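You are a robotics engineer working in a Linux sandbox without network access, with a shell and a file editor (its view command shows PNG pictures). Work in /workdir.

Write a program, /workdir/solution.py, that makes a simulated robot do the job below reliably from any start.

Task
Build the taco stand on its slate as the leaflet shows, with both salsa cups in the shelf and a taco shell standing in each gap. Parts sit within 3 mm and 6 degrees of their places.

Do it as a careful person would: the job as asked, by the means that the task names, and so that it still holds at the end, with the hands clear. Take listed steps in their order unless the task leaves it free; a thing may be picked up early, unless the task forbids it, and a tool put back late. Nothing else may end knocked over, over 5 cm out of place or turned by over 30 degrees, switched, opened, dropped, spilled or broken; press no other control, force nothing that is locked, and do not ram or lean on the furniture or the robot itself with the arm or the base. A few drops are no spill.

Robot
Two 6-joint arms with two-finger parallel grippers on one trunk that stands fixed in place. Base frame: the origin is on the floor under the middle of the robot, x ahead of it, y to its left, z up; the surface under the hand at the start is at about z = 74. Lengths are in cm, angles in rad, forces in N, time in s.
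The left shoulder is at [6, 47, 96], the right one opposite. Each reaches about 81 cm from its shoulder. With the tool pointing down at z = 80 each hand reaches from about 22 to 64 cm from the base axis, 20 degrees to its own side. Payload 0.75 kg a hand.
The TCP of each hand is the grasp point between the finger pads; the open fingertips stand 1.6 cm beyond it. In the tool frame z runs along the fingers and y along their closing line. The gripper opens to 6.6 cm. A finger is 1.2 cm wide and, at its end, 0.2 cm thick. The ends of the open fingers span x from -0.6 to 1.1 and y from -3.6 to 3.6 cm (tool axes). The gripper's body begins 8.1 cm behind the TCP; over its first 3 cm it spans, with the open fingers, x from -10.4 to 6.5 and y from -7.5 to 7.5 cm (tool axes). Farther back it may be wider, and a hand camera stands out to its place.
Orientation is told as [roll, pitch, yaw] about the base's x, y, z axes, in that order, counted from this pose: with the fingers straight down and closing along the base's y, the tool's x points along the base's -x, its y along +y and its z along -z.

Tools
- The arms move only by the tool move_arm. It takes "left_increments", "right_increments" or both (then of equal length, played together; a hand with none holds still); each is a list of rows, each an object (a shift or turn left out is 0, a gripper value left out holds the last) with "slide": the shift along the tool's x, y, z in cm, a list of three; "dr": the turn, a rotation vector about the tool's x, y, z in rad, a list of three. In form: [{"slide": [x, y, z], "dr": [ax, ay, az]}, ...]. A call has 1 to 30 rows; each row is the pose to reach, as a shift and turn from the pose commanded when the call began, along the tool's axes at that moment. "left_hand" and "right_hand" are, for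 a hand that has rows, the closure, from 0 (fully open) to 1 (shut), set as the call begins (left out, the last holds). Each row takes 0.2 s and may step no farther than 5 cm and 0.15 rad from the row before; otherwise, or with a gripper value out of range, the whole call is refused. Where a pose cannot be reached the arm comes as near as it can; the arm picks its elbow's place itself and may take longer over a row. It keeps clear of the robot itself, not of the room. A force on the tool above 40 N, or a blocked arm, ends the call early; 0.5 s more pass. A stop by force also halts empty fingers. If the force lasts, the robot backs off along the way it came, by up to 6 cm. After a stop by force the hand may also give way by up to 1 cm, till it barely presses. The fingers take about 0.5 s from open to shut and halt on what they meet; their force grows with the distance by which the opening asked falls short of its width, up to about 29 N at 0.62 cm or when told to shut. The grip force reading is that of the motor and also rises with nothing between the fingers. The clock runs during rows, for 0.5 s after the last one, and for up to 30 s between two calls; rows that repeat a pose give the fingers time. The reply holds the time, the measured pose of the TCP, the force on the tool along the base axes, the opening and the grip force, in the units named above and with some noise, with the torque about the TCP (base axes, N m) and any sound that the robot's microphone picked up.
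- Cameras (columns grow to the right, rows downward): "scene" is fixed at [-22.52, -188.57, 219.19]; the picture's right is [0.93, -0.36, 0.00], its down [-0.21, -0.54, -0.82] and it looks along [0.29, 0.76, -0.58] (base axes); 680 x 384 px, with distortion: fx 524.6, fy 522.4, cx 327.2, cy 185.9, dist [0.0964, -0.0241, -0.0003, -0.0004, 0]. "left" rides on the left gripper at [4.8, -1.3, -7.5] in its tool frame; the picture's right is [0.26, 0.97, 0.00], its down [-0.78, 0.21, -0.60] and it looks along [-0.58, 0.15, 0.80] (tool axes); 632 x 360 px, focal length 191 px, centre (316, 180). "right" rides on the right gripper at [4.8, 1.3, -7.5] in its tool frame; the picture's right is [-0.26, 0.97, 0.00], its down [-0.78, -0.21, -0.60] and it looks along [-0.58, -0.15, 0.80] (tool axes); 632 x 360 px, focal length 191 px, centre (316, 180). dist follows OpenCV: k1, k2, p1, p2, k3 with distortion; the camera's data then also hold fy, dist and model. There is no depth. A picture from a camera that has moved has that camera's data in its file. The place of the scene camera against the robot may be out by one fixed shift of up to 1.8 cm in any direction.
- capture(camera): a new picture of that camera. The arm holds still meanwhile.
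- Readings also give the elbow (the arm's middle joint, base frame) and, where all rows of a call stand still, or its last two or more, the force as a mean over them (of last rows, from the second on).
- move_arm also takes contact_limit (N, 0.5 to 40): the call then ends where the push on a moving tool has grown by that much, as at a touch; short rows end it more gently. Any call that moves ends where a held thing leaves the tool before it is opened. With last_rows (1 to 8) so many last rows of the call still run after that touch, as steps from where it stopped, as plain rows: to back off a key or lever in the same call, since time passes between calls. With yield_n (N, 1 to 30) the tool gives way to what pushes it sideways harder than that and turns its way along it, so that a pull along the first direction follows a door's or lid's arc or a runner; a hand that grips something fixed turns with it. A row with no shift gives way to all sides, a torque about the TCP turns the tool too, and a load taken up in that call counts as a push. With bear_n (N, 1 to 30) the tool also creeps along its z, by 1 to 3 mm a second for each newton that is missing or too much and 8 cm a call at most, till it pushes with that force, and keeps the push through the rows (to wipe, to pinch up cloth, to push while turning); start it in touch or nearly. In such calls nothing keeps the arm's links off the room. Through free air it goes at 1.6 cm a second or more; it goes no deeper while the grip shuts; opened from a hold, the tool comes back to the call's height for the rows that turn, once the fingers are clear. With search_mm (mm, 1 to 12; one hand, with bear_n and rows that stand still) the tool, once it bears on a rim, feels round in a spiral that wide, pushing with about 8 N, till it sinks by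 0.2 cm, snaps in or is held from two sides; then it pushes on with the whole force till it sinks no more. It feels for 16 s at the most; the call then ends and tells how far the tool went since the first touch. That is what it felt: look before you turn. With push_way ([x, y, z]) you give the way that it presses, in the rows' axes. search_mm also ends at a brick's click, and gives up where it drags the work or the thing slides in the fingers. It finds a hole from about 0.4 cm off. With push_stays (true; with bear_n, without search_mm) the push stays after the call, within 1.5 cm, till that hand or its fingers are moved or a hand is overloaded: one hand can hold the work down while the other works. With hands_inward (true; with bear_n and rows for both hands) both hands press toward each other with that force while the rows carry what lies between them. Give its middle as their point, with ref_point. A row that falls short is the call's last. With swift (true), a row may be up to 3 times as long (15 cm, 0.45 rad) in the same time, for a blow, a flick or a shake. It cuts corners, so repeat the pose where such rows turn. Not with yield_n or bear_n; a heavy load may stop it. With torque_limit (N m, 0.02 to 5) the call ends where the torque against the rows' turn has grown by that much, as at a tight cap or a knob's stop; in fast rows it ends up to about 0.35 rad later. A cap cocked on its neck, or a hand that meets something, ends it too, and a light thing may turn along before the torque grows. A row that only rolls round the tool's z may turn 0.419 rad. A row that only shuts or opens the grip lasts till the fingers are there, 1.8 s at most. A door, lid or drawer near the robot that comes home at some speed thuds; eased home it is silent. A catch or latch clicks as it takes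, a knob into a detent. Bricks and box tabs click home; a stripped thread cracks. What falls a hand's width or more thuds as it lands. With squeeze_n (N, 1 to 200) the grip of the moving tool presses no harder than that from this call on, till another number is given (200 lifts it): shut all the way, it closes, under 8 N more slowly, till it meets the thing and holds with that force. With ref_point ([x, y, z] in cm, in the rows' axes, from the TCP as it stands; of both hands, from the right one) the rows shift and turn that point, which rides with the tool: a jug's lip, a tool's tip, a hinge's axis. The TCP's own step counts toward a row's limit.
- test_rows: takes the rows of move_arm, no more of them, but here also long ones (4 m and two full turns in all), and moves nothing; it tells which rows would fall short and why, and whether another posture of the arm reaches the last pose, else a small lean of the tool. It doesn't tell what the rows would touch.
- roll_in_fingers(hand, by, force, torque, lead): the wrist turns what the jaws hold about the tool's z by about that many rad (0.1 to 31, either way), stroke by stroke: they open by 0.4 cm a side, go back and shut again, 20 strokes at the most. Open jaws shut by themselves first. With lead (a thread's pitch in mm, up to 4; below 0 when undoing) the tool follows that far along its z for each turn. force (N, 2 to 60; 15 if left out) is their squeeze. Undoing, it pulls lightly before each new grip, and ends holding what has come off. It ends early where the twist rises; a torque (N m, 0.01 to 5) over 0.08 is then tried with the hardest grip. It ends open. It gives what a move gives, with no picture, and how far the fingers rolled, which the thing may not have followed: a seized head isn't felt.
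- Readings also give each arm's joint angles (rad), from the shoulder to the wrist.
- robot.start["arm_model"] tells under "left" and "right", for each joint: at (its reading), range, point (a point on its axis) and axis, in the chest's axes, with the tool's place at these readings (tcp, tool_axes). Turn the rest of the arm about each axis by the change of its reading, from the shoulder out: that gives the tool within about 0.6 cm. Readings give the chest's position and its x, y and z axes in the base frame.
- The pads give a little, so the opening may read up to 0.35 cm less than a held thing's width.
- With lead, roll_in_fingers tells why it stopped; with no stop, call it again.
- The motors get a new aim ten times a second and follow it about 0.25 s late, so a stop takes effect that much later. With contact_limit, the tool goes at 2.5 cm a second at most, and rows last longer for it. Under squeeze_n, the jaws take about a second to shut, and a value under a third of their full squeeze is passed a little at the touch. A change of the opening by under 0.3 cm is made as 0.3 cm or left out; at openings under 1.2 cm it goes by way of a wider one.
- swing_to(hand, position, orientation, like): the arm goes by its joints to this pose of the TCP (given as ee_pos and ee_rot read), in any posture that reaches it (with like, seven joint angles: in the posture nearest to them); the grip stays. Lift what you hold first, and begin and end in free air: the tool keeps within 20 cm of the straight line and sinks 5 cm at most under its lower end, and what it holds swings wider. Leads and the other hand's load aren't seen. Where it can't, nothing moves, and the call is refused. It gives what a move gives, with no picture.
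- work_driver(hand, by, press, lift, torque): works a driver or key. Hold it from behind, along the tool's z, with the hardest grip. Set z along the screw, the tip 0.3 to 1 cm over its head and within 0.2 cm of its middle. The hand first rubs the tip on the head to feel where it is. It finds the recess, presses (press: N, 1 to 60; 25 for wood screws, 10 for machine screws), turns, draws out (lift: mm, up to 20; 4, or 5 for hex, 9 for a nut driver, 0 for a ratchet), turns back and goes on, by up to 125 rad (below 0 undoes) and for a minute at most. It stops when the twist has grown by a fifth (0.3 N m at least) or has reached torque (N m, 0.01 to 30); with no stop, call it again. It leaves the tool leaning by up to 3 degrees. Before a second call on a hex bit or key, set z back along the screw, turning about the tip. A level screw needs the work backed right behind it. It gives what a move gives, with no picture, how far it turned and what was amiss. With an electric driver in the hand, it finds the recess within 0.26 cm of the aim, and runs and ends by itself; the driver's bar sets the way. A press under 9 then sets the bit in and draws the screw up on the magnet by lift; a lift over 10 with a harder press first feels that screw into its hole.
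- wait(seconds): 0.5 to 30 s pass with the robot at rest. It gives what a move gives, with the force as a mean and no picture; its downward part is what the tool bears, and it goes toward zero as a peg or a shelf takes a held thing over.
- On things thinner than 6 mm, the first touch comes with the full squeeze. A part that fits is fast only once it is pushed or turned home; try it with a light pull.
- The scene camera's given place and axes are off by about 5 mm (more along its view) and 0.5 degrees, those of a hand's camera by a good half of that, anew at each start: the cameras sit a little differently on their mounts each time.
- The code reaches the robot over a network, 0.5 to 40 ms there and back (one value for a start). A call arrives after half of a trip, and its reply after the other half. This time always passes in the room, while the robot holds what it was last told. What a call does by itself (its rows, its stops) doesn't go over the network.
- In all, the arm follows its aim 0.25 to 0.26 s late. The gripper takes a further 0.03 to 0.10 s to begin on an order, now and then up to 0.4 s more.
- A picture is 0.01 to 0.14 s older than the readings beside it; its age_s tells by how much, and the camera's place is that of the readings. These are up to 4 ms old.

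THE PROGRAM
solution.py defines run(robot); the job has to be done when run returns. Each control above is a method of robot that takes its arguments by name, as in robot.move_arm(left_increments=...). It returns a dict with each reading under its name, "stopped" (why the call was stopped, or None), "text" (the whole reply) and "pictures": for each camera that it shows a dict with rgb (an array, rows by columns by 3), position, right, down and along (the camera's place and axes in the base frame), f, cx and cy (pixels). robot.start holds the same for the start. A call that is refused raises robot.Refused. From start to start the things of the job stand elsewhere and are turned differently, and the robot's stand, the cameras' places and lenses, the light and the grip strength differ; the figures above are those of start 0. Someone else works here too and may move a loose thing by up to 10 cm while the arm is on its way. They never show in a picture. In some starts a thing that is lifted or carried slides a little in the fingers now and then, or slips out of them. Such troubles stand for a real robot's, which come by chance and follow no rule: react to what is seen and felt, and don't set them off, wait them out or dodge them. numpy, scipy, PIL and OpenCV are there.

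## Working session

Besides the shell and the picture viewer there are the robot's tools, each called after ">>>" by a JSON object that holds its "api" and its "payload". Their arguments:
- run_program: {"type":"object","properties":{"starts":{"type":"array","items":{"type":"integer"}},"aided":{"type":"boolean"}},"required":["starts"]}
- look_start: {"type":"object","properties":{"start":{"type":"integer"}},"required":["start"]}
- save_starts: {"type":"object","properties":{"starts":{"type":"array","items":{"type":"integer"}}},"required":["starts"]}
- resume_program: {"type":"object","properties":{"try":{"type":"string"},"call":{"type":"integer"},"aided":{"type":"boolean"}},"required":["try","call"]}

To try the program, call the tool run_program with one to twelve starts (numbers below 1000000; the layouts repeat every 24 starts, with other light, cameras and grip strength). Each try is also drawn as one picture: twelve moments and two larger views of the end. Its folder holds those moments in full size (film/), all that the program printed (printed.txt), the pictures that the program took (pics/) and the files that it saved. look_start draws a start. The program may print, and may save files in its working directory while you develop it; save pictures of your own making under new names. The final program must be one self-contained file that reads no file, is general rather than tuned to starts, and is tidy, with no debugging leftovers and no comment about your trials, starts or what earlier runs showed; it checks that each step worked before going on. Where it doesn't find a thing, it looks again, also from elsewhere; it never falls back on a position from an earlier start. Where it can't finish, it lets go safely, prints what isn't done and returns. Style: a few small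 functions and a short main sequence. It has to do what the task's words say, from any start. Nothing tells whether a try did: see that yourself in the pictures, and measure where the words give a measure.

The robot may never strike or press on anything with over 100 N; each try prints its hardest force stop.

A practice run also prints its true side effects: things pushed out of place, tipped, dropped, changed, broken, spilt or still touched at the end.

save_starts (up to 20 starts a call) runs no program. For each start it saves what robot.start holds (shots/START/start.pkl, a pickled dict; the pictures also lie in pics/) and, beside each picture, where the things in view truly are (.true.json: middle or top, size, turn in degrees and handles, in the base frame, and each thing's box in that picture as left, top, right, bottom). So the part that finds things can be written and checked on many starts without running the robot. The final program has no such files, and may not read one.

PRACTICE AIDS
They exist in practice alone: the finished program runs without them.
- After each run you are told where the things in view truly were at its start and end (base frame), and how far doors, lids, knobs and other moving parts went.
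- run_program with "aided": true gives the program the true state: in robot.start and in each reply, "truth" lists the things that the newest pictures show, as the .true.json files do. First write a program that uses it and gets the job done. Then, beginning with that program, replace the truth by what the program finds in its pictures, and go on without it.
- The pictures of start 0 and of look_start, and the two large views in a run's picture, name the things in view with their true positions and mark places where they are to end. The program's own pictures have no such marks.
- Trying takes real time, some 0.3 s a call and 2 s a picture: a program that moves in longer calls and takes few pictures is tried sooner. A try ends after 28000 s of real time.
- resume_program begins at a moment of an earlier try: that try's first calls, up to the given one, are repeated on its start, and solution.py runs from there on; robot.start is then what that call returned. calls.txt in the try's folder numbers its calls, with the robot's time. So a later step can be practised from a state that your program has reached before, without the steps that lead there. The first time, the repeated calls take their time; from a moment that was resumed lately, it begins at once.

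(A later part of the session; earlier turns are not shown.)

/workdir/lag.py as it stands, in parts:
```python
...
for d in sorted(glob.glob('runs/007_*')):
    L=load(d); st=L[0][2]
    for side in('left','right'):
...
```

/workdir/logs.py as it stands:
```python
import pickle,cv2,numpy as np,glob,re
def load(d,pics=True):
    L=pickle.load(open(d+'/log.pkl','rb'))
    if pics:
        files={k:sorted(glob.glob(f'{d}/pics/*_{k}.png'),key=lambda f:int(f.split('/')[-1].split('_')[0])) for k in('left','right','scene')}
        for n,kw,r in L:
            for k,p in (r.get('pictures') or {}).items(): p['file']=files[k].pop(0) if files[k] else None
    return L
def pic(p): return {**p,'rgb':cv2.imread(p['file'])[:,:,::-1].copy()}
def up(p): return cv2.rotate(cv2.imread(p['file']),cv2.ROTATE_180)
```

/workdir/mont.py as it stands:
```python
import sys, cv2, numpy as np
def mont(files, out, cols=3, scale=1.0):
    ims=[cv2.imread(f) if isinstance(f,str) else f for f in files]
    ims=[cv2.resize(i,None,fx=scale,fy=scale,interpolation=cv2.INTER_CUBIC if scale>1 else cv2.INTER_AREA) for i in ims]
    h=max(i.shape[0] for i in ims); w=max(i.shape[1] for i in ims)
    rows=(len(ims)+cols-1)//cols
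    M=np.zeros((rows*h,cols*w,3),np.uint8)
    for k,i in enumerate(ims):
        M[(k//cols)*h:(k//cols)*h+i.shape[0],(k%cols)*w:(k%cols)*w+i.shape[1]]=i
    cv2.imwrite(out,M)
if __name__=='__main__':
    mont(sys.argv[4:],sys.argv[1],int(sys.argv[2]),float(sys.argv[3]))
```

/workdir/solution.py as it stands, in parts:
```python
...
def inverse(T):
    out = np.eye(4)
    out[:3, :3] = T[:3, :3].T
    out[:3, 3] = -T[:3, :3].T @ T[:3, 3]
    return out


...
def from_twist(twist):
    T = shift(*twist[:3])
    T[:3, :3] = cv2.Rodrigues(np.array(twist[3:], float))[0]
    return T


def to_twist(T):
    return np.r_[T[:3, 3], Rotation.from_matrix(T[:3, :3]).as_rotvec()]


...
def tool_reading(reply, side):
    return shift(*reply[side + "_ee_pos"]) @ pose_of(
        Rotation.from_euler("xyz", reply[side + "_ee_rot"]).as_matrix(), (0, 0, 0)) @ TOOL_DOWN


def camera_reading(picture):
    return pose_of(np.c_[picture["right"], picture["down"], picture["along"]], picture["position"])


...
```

>>> {"api": "run_program", "payload": {"starts": [37,40,42,43,46,47], "aided": true}}

```text
start 37: the program ran to its end; ended at 65 s after 50 calls; force stops 0; side effects: none; picture: runs/008_start37/film.png
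truly, at the start (base frame, cm): slate base middle [51.3, -0.5, 74.8], turned 81.0 degrees; slotted rail middle [23.9, 0.6, 76.7], turned -87.0 degrees; slotted rail middle [28.1, 0.8, 76.7], turned -87.0 degrees; green divider middle [59.5, 38.6, 78.0], turned -23.0 degrees; green divider middle [58.0, 35.1, 78.0], turned -23.0 degrees; green divider middle [56.5, 31.6, 78.0], turned -23.0 degrees; green divider middle [55.1, 28.1, 78.0], turned -23.0 degrees; green divider middle [53.6, 24.6, 78.0], turned -23.0 degrees; red cup shelf middle [36.4, 30.2, 75.6], turned 31.0 degrees; salsa cup middle [26.0, -34.8, 76.5], turned -173.0 degrees; salsa cup middle [25.0, -42.8, 76.5], turned -52.0 degrees; taco shell middle [28.5, -24.6, 77.1], turned 45.0 degrees; taco shell middle [55.4, -30.6, 77.1], turned -98.0 degrees; taco shell middle [42.0, -44.2, 77.1], turned 99.0 degrees; taco shell middle [53.5, -42.6, 77.1], turned -166.0 degrees; rail rack middle [26.0, 0.7, 74.8], turned 3.0 degrees
truly, at the end (base frame, cm): slate base middle [51.3, -0.5, 74.8], turned 81.0 degrees; slotted rail middle [23.9, 0.6, 76.7], turned -87.0 degrees; slotted rail middle [28.1, 0.8, 76.7], turned -87.0 degrees; green divider middle [59.5, 38.6, 78.0], turned -23.0 degrees; green divider middle [58.0, 35.1, 78.0], turned -23.0 degrees; green divider middle [56.5, 31.6, 78.0], turned -23.0 degrees; green divider middle [55.1, 28.1, 78.0], turned -23.0 degrees; green divider middle [53.6, 24.6, 78.0], turned -23.0 degrees; red cup shelf middle [36.4, 30.2, 75.6], turned 31.0 degrees; salsa cup middle [26.0, -34.8, 76.5], turned -173.0 degrees; salsa cup middle [25.0, -42.8, 76.5], turned -52.0 degrees; taco shell middle [28.5, -24.6, 77.1], turned 45.0 degrees; taco shell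 middle [55.4, -30.6, 77.1], turned -98.0 degrees; taco shell middle [42.0, -44.2, 77.1], turned 99.0 degrees; taco shell middle [53.5, -42.6, 77.1], turned -166.0 degrees; rail rack middle [26.0, 0.7, 74.8], turned 3.0 degrees
calls 51 wall 109 sim 64

start 40: the program ran to its end; ended at 64 s after 50 calls; force stops 0; side effects: none; picture: runs/008_start40/film.png
truly, at the start (base frame, cm): slate base middle [46.1, -8.9, 74.8], turned -84.0 degrees; slotted rail middle [26.0, -6.7, 76.7], turned -104.0 degrees; slotted rail middle [30.0, -7.7, 76.7], turned -104.0 degrees; green divider middle [51.3, 30.0, 78.0], turned -1.0 degrees; green divider middle [51.2, 26.2, 78.0], turned -1.0 degrees; green divider middle [51.1, 22.4, 78.0], turned -1.0 degrees; green divider middle [51.1, 18.6, 78.0], turned -1.0 degrees; green divider middle [51.0, 14.8, 78.0], turned -1.0 degrees; red cup shelf middle [31.1, 17.1, 75.6], turned 5.0 degrees; salsa cup middle [36.9, -51.2, 76.5], turned -109.0 degrees; salsa cup middle [56.2, -55.2, 76.5], turned 5.0 degrees; taco shell middle [41.7, -29.4, 77.1], turned -95.0 degrees; taco shell middle [62.1, -32.7, 77.1], turned -63.0 degrees; taco shell middle [57.5, -44.9, 77.1], turned -81.0 degrees; taco shell middle [30.7, -30.5, 77.1], turned 177.0 degrees; shelf rest middle [31.1, 17.1, 74.6], turned -85.0 degrees
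truly, at the end (base frame, cm): slate base middle [46.1, -8.9, 74.8], turned -84.0 degrees; slotted rail middle [26.0, -6.7, 76.7], turned -104.0 degrees; slotted rail middle [30.0, -7.7, 76.7], turned -104.0 degrees; green divider middle [51.3, 30.0, 78.0], turned -1.0 degrees; green divider middle [51.2, 26.2, 78.0], turned -1.0 degrees; green divider middle [51.1, 22.4, 78.0], turned -1.0 degrees; green divider middle [51.1, 18.6, 78.0], turned -1.0 degrees; green divider middle [51.0, 14.8, 78.0], turned -1.0 degrees; red cup shelf middle [31.1, 17.1, 75.6], turned 5.0 degrees; salsa cup middle [36.9, -51.2, 76.5], turned -109.0 degrees; salsa cup middle [56.2, -55.2, 76.5], turned 5.0 degrees; taco shell middle [41.7, -29.4, 77.1], turned -95.0 degrees; taco shell middle [62.1, -32.7, 77.1], turned -63.0 degrees; taco shell middle [57.5, -44.9, 77.1], turned -81.0 degrees; taco shell middle [30.7, -30.5, 77.1], turned 177.0 degrees; shelf rest middle [31.1, 17.1, 74.6], turned -85.0 degrees
calls 51 wall 112 sim 64

start 42: the program ran to its end; ended at 64 s after 50 calls; force stops 0; side effects: none; picture: runs/008_start42/film.png
truly, at the start (base frame, cm): slate base middle [53.1, -5.5, 74.8], turned -89.0 degrees; slotted rail middle [27.3, -10.7, 76.7], turned -82.0 degrees; slotted rail middle [31.5, -10.1, 76.7], turned -82.0 degrees; green divider middle [53.1, 30.8, 78.0], turned 8.0 degrees; green divider middle [53.7, 27.1, 78.0], turned 8.0 degrees; green divider middle [54.2, 23.3, 78.0], turned 8.0 degrees; green divider middle [54.8, 19.5, 78.0], turned 8.0 degrees; green divider middle [55.3, 15.8, 78.0], turned 8.0 degrees; red cup shelf middle [34.4, 15.0, 75.6], turned 1.0 degrees; salsa cup middle [30.7, -34.3, 76.5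], turned -178.0 degrees; salsa cup middle [36.3, -49.7, 76.5], turned -96.0 degrees; taco shell middle [47.4, -27.1, 77.1], turned -86.0 degrees; taco shell middle [46.1, -32.9, 77.1], turned -88.0 degrees; taco shell middle [41.4, -40.9, 77.1], turned -63.0 degrees; taco shell middle [67.6, -39.9, 77.1], turned 128.0 degrees; shelf rest middle [34.4, 15.0, 74.6], turned -89.0 degrees
truly, at the end (base frame, cm): slate base middle [53.1, -5.5, 74.8], turned -89.0 degrees; slotted rail middle [27.3, -10.7, 76.7], turned -82.0 degrees; slotted rail middle [31.5, -10.1, 76.7], turned -82.0 degrees; green divider middle [53.1, 30.8, 78.0], turned 8.0 degrees; green divider middle [53.7, 27.1, 78.0], turned 8.0 degrees; green divider middle [54.2, 23.3, 78.0], turned 8.0 degrees; green divider middle [54.8, 19.5, 78.0], turned 8.0 degrees; green divider middle [55.3, 15.8, 78.0], turned 8.0 degrees; red cup shelf middle [34.4, 15.0, 75.6], turned 1.0 degrees; salsa cup middle [30.7, -34.3, 76.5], turned -178.0 degrees; salsa cup middle [36.3, -49.7, 76.5], turned -96.0 degrees; taco shell middle [47.4, -27.1, 77.1], turned -86.0 degrees; taco shell middle [46.1, -32.9, 77.1], turned -88.0 degrees; taco shell middle [41.4, -40.9, 77.1], turned -63.0 degrees; taco shell middle [67.6, -39.9, 77.1], turned 128.0 degrees; shelf rest middle [34.4, 15.0, 74.6], turned -89.0 degrees
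calls 51 wall 110 sim 64

start 43: the program ran to its end; ended at 63 s after 50 calls; force stops 0; side effects: none; picture: runs/008_start43/film.png
truly, at the start (base frame, cm): slate base middle [56.0, -4.2, 74.8], turned 105.0 degrees; slotted rail middle [33.5, -1.1, 76.7], turned -76.0 degrees; slotted rail middle [37.5, -0.1, 76.7], turned -76.0 degrees; green divider middle [58.9, 33.4, 78.0], turned -7.0 degrees; green divider middle [58.5, 29.6, 78.0], turned -7.0 degrees; green divider middle [58.0, 25.8, 78.0], turned -7.0 degrees; green divider middle [57.6, 22.0, 78.0], turned -7.0 degrees; green divider middle [57.2, 18.3, 78.0], turned -7.0 degrees; red cup shelf middle [39.9, 23.4, 75.6], turned 7.0 degrees; salsa cup middle [30.0, -19.6, 76.5], turned 78.0 degrees; salsa cup middle [49.3, -37.5, 76.5], turned 124.0 degrees; taco shell middle [48.1, -27.4, 77.1], turned -71.0 degrees; taco shell middle [65.1, -31.1, 77.1], turned 118.0 degrees; taco shell middle [34.7, -35.1, 77.1], turned 10.0 degrees; taco shell middle [60.8, -49.1, 77.1], turned -49.0 degrees; shelf rest middle [39.9, 23.4, 74.6], turned -83.0 degrees
truly, at the end (base frame, cm): slate base middle [56.0, -4.2, 74.8], turned 105.0 degrees; slotted rail middle [33.5, -1.1, 76.7], turned -76.0 degrees; slotted rail middle [37.5, -0.1, 76.7], turned -76.0 degrees; green divider middle [58.9, 33.4, 78.0], turned -7.0 degrees; green divider middle [58.5, 29.6, 78.0], turned -7.0 degrees; green divider middle [58.0, 25.8, 78.0], turned -7.0 degrees; green divider middle [57.6, 22.0, 78.0], turned -7.0 degrees; green divider middle [57.2, 18.3, 78.0], turned -7.0 degrees; red cup shelf middle [39.9, 23.4, 75.6], turned 7.0 degrees; salsa cup middle [30.0, -19.6, 76.5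], turned 78.0 degrees; salsa cup middle [49.3, -37.5, 76.5], turned 124.0 degrees; taco shell middle [48.1, -27.4, 77.1], turned -71.0 degrees; taco shell middle [65.1, -31.1, 77.1], turned 118.0 degrees; taco shell middle [34.7, -35.1, 77.1], turned 10.0 degrees; taco shell middle [60.8, -49.1, 77.1], turned -49.0 degrees; rail rack middle [35.5, -0.6, 74.8], turned 14.0 degrees
calls 51 wall 104 sim 63

start 46: the program ran to its end; ended at 64 s after 50 calls; force stops 0; side effects: none; picture: runs/008_start46/film.png
truly, at the start (base frame, cm): slate base middle [56.4, 0.6, 74.8], turned -98.0 degrees; slotted rail middle [34.0, -0.9, 76.7], turned -80.0 degrees; slotted rail middle [38.2, -0.2, 76.7], turned -80.0 degrees; green divider middle [60.1, 41.9, 78.0], turned 17.0 degrees; green divider middle [61.2, 38.3, 78.0], turned 17.0 degrees; green divider middle [62.4, 34.7, 78.0], turned 17.0 degrees; green divider middle [63.5, 31.0, 78.0], turned 17.0 degrees; green divider middle [64.6, 27.4, 78.0], turned 17.0 degrees; red cup shelf middle [46.7, 33.6, 75.6], turned 4.0 degrees; salsa cup middle [42.5, -24.4, 76.5], turned -24.0 degrees; salsa cup middle [48.9, -20.8, 76.5], turned 90.0 degrees; taco shell middle [60.6, -33.9, 77.1], turned -86.0 degrees; taco shell middle [63.2, -27.4, 77.1], turned -87.0 degrees; taco shell middle [45.6, -39.9, 77.1], turned -131.0 degrees; taco shell middle [61.6, -48.9, 77.1], turned 18.0 degrees; rail rack middle [36.1, -0.5, 74.8], turned 10.0 degrees
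truly, at the end (base frame, cm): slate base middle [56.4, 0.6, 74.8], turned -98.0 degrees; slotted rail middle [34.0, -0.9, 76.7], turned -80.0 degrees; slotted rail middle [38.2, -0.2, 76.7], turned -80.0 degrees; green divider middle [60.1, 41.9, 78.0], turned 17.0 degrees; green divider middle [61.2, 38.3, 78.0], turned 17.0 degrees; green divider middle [62.4, 34.7, 78.0], turned 17.0 degrees; green divider middle [63.5, 31.0, 78.0], turned 17.0 degrees; green divider middle [64.6, 27.4, 78.0], turned 17.0 degrees; red cup shelf middle [46.7, 33.6, 75.6], turned 4.0 degrees; salsa cup middle [42.5, -24.4, 76.5], turned -24.0 degrees; salsa cup middle [48.9, -20.8, 76.5], turned 90.0 degrees; taco shell middle [60.6, -33.9, 77.1], turned -86.0 degrees; taco shell middle [63.2, -27.4, 77.1], turned -87.0 degrees; taco shell middle [45.6, -39.9, 77.1], turned -131.0 degrees; taco shell middle [61.6, -48.9, 77.1], turned 18.0 degrees; rail rack middle [36.1, -0.5, 74.8], turned 10.0 degrees
calls 51 wall 113 sim 64

start 47: the program ran to its end; ended at 63 s after 50 calls; force stops 0; side effects: none; picture: runs/008_start47/film.png
truly, at the start (base frame, cm): slate base middle [52.7, -15.0, 74.8], turned 77.0 degrees; slotted rail middle [29.0, -11.0, 76.7], turned -73.0 degrees; slotted rail middle [33.0, -9.8, 76.7], turned -73.0 degrees; green divider middle [53.6, 25.4, 78.0], turned -26.0 degrees; green divider middle [51.9, 22.0, 78.0], turned -26.0 degrees; green divider middle [50.2, 18.6, 78.0], turned -26.0 degrees; green divider middle [48.6, 15.2, 78.0], turned -26.0 degrees; green divider middle [46.9, 11.8, 78.0], turned -26.0 degrees; red cup shelf middle [35.9, 13.5, 75.6], turned -6.0 degrees; salsa cup middle [44.3, -36.8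, 76.5], turned 80.0 degrees; salsa cup middle [25.7, -37.1, 76.5], turned 54.0 degrees; taco shell middle [30.4, -51.9, 77.1], turned -118.0 degrees; taco shell middle [55.7, -38.3, 77.1], turned -102.0 degrees; taco shell middle [50.6, -47.6, 77.1], turned -77.0 degrees; taco shell middle [57.0, -63.9, 77.1], turned -52.0 degrees; shelf rest middle [35.9, 13.5, 74.6], turned -96.0 degrees
truly, at the end (base frame, cm): slate base middle [52.7, -15.0, 74.8], turned 77.0 degrees; slotted rail middle [29.0, -11.0, 76.7], turned -73.0 degrees; slotted rail middle [33.0, -9.8, 76.7], turned -73.0 degrees; green divider middle [53.6, 25.4, 78.0], turned -26.0 degrees; green divider middle [51.9, 22.0, 78.0], turned -26.0 degrees; green divider middle [50.2, 18.6, 78.0], turned -26.0 degrees; green divider middle [48.6, 15.2, 78.0], turned -26.0 degrees; green divider middle [46.9, 11.8, 78.0], turned -26.0 degrees; red cup shelf middle [35.9, 13.5, 75.6], turned -6.0 degrees; salsa cup middle [44.3, -36.8, 76.5], turned 80.0 degrees; salsa cup middle [25.7, -37.1, 76.5], turned 54.0 degrees; taco shell middle [30.4, -51.9, 77.1], turned -118.0 degrees; taco shell middle [55.7, -38.3, 77.1], turned -102.0 degrees; taco shell middle [50.6, -47.6, 77.1], turned -77.0 degrees; taco shell middle [57.0, -63.9, 77.1], turned -52.0 degrees; shelf rest middle [35.9, 13.5, 74.6], turned -96.0 degrees
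calls 51 wall 110 sim 63
```

```bash
cd /workdir && sed -i "s/007_/008_/; s/L=load(d);/L=load(d,False);/" lag.py && python lag.py | cut -c1-140; python - <<'E'
from logs import *
from mont import mont
L=load('runs/008_start42')
P=[p for n,kw,r in L[1:] for p in (r.get('pictures') or {}).values()]
print(len(P),[p['file'][-14:] for p in P][-3:])
mont([up(p) for p in P[:10]],'tmp/m1.png',3,0.9)
mont([up(p)[40:,120:480] for p in P[10:]],'tmp/m2.png',4,1.35)
E
```

```text
37 left [0.007, 0.005, -0.001] [ 0.02 -0.03 -0.06] [-0.    0.03  0.05] [0.02 0.02 0.03] [0.03 0.03 0.02]
37 right [-0.01, 0.005, 0.0] [-0.09 -0.11  0.  ] [ 0.13 -0.   -0.08] [0.07 0.03 0.08] [0.06 0.06 0.05]
40 left [0.012, 0.007, -0.002] [ 0.04 -0.05 -0.12] [-0.01 -0.02  0.01] [0.02 0.01 0.01] [0.05 0.03 0.04]
40 right [-0.007, 0.007, 0.001] [-0.03 -0.03  0.06] [ 0.08 -0.07 -0.03] [0.06 0.05 0.02] [0.06 0.14 0.04]
42 left [0.007, 0.007, -0.002] [-0.04  0.05 -0.12] [0.02 0.02 0.  ] [0.02 0.01 0.01] [0.04 0.03 0.02]
42 right [-0.007, 0.007, 0.004] [-0.04 -0.03  0.23] [-0.05  0.11 -0.03] [0.04 0.06 0.04] [0.04 0.03 0.03]
43 left [0.012, 0.007, -0.002] [ 0.07 -0.09 -0.12] [0.04 0.01 0.02] [0.02 0.02 0.01] [0.03 0.06 0.03]
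43 right [-0.005, 0.007, 0.002] [0.04 0.04 0.12] [ 0.11 -0.07 -0.02] [0.06 0.04 0.03] [0.04 0.07 0.02]
46 left [0.009, 0.007, 0.0] [ 0.01 -0.02 -0.  ] [ 0.03 -0.03 -0.02] [0.03 0.01 0.02] [0.04 0.03 0.01]
46 right [-0.007, 0.009, 0.0] [0.04 0.04 0.  ] [ 0.06 -0.13  0.04] [0.05 0.08 0.05] [0.04 0.07 0.05]
47 left [0.012, 0.005, 0.0] [ 0.1  -0.14 -0.  ] [ 0.03 -0.   -0.02] [0.01 0.01 0.01] [0.02 0.02 0.04]
47 right [-0.005, 0.009, 0.002] [-0.04 -0.02  0.12] [ 0.07 -0.06 -0.01] [0.07 0.04 0.03] [0.02 0.04 0.02]
0 120 [0.02 0.14 0.   0.  ] rms 0.14498056173109972 within arm 0.13898125585447224 g range 0.0 0.0
    [  2.37 258.     2.38 258.5    2.39 258.25]
1 114 [ 0.13  0.56 -0.18  0.08] rms 0.23389092382236756 within arm 0.20463761156954954 g range 2.6597270061015674 8.628492079612473
    [  2.37 137.25   2.38 136.75   2.39 137.  ]
2 123 [-0.25  1.01  0.07 -0.19] rms 0.3803050865198974 within arm 0.3568027500499195 g range 2.309936529300373 3.8675440298504205
    [  1.83 215.25   1.85 214.75   1.85 215.  ]
3 111 [-0.08  0.11 -1.13  0.04] rms 0.27252837702235755 within arm 0.22912018421851102 g range -0.45276186488666964 0.40516805260056343
    [  2.38 241.5    2.4  378.25   2.4  378.5 ]
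4 115 [-0.07  0.25 -0.25 -0.48] rms 0.2723462622070519 within arm 0.2551330611909334 g range -0.5354292067394125 0.27958907089029356
    [ 1.6  80.25  1.6  79.75  1.6  80.  ]
5 120 [  0.03   0.25   0.02 -44.96] rms 0.27231940991156184 within arm 0.2565329624587524 g range -0.005250754486509489 0.004833975620627433
    [  2.01  42.75   2.02  39.     2.07 145.75]
18 ['/055_right.png', '/058_right.png', '/060_right.png']
```

View /workdir/tmp/m1.png

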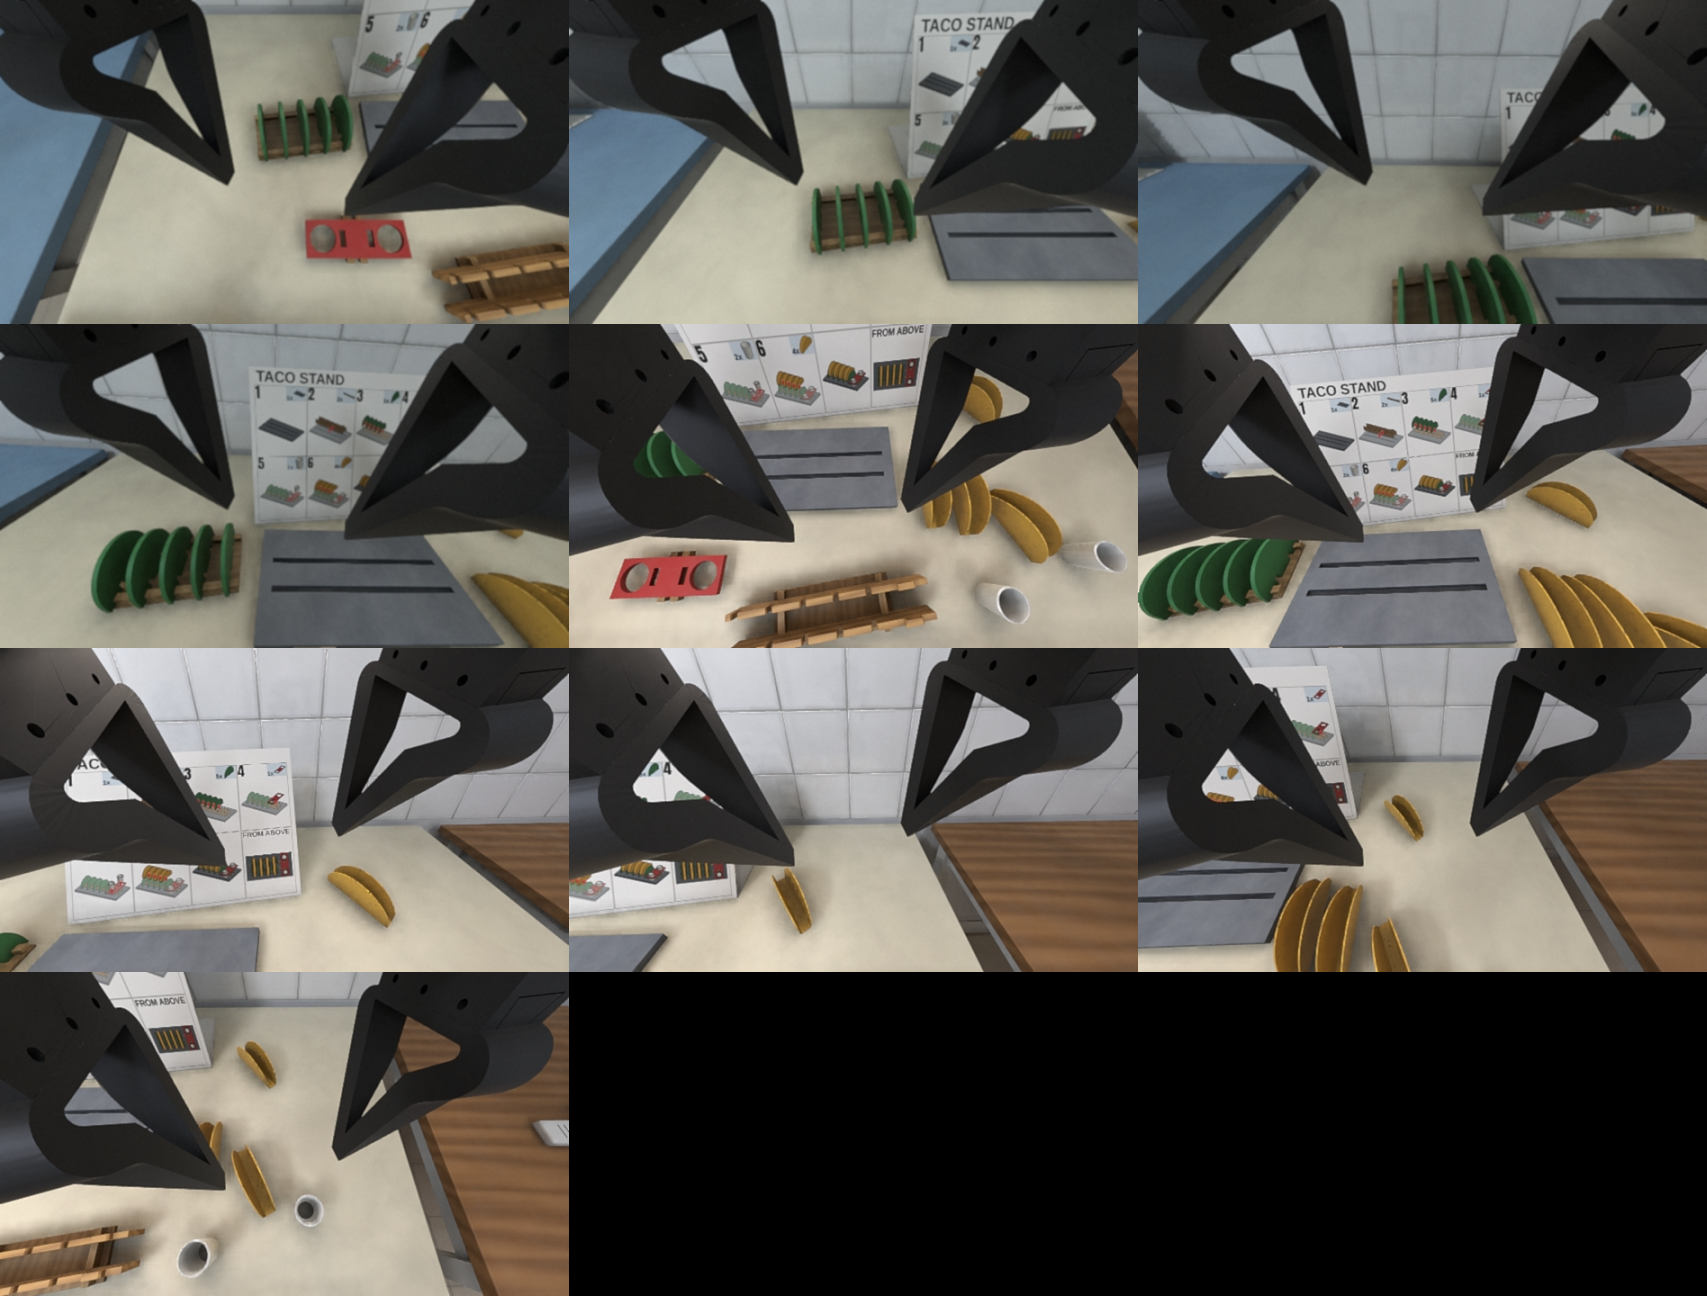

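View /workdir/tmp/m2.png

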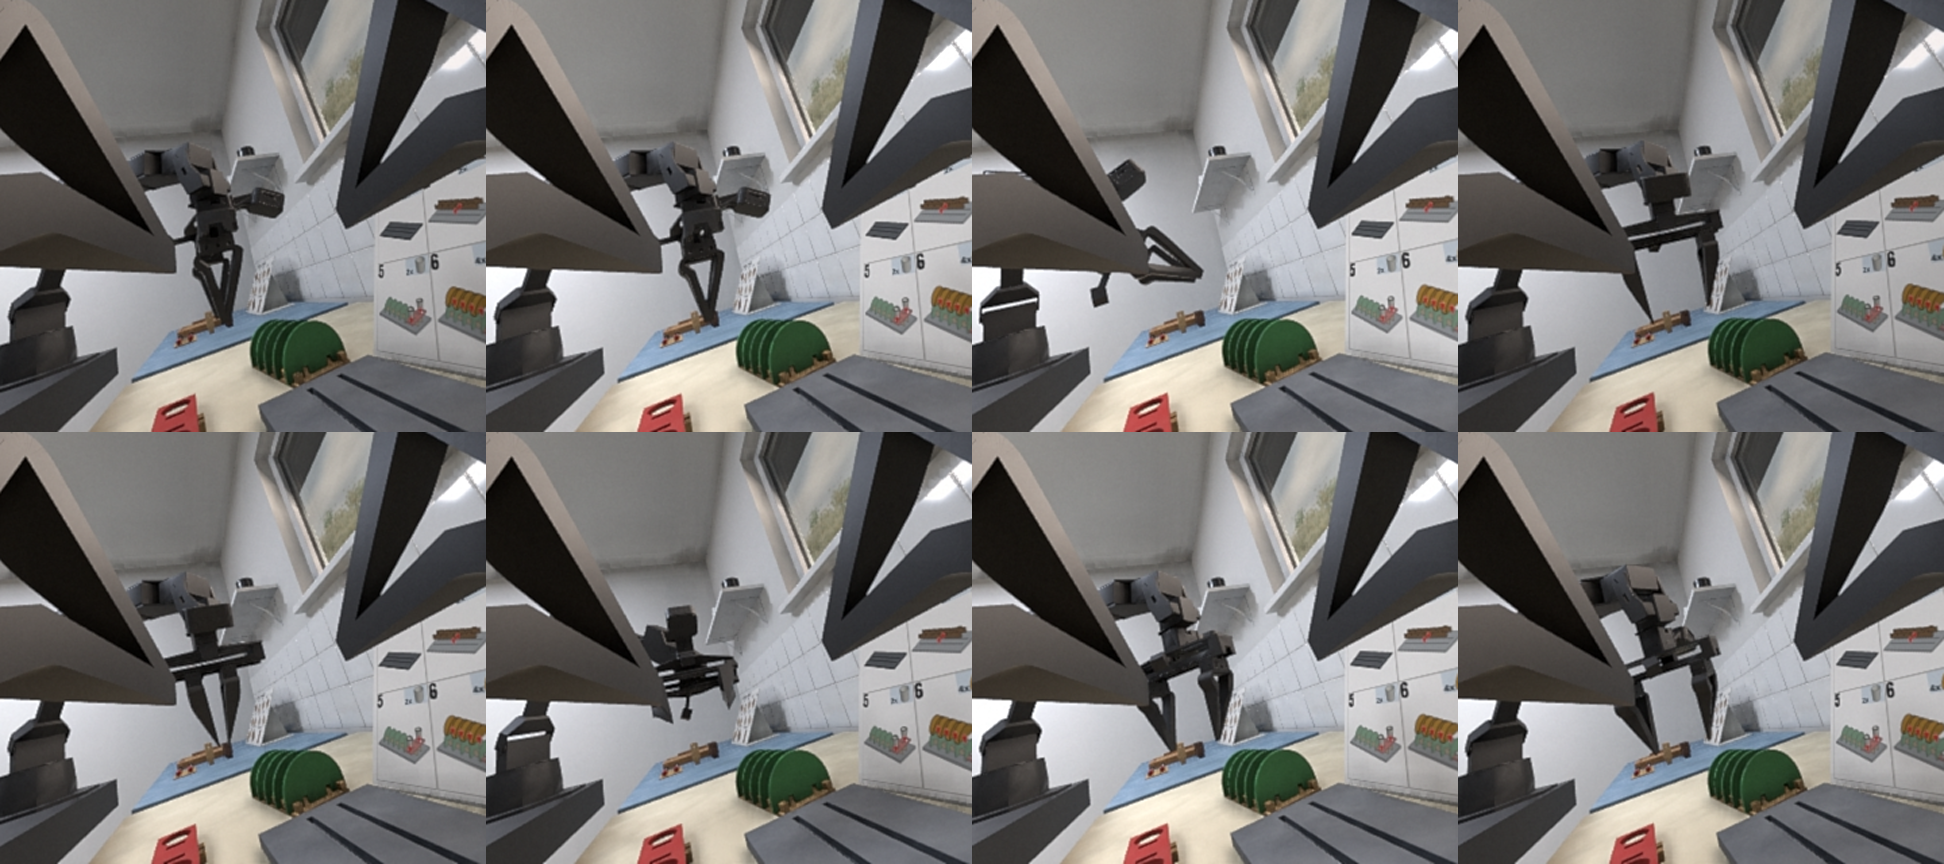

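```bash
cd /workdir && python - <<'E'
from solution import *
from logs import *
np.set_printoptions(precision=4,suppress=True)
M={'left':[],'right':[]}
for d in sorted(glob.glob('runs/008_*')):
    for n,kw,r in load(d,False)[1:]:
        if n=='move_arm': last=r
        else:
            for side,p in r['pictures'].items(): M[side].append(to_twist(inverse(tool_reading(last,side))@camera_reading(p)))
for s in M:
    T=from_twist(np.median(M[s],0)); print(s,T[:3,3],T[:3,:3].T, Rotation.from_matrix(T[:3,:3]).as_euler('YXZ',degrees=True),Rotation.from_matrix(T[:3,:3]).as_euler('ZXZ',degrees=True),Rotation.from_matrix(T[:3,:3]).as_euler('ZYZ',degrees=True))
print(p.keys(),p.get('age_s'))
E
cat runs/007_start24/pics/006_left.json
```

```text
left [ 4.8288 -1.2286 -7.3952] [[ 0.2566  0.9665  0.0005]
 [-0.7753  0.2062 -0.597 ]
 [-0.5771  0.1528  0.8022]] [-35.7312  -8.7881  77.9594] [-104.8276   36.6559  179.9493] [165.1724  36.6559 -90.0507]
right [ 4.854   1.2304 -7.417 ] [[-0.2556  0.9668  0.    ]
 [-0.7757 -0.2051 -0.5968]
 [-0.577  -0.1526  0.8024]] [-35.7192   8.775  101.9775] [-75.1898  36.6416 179.9997] [-165.1898   36.6416  -90.0003]
dict_keys(['position', 'right', 'down', 'along', 'f', 'cx', 'cy', 'age_s', 'rgb']) 0.034
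{"position": [36.02, 25.97, 105.98], "right": [-0.0067, 1.0, 0.0013], "down": [0.9382, 0.0058, 0.346], "along": [0.3461, 0.0036, -0.9382], "f": 191.2, "cx": 316.0, "cy": 180.0, "age_s": 0.054}
```

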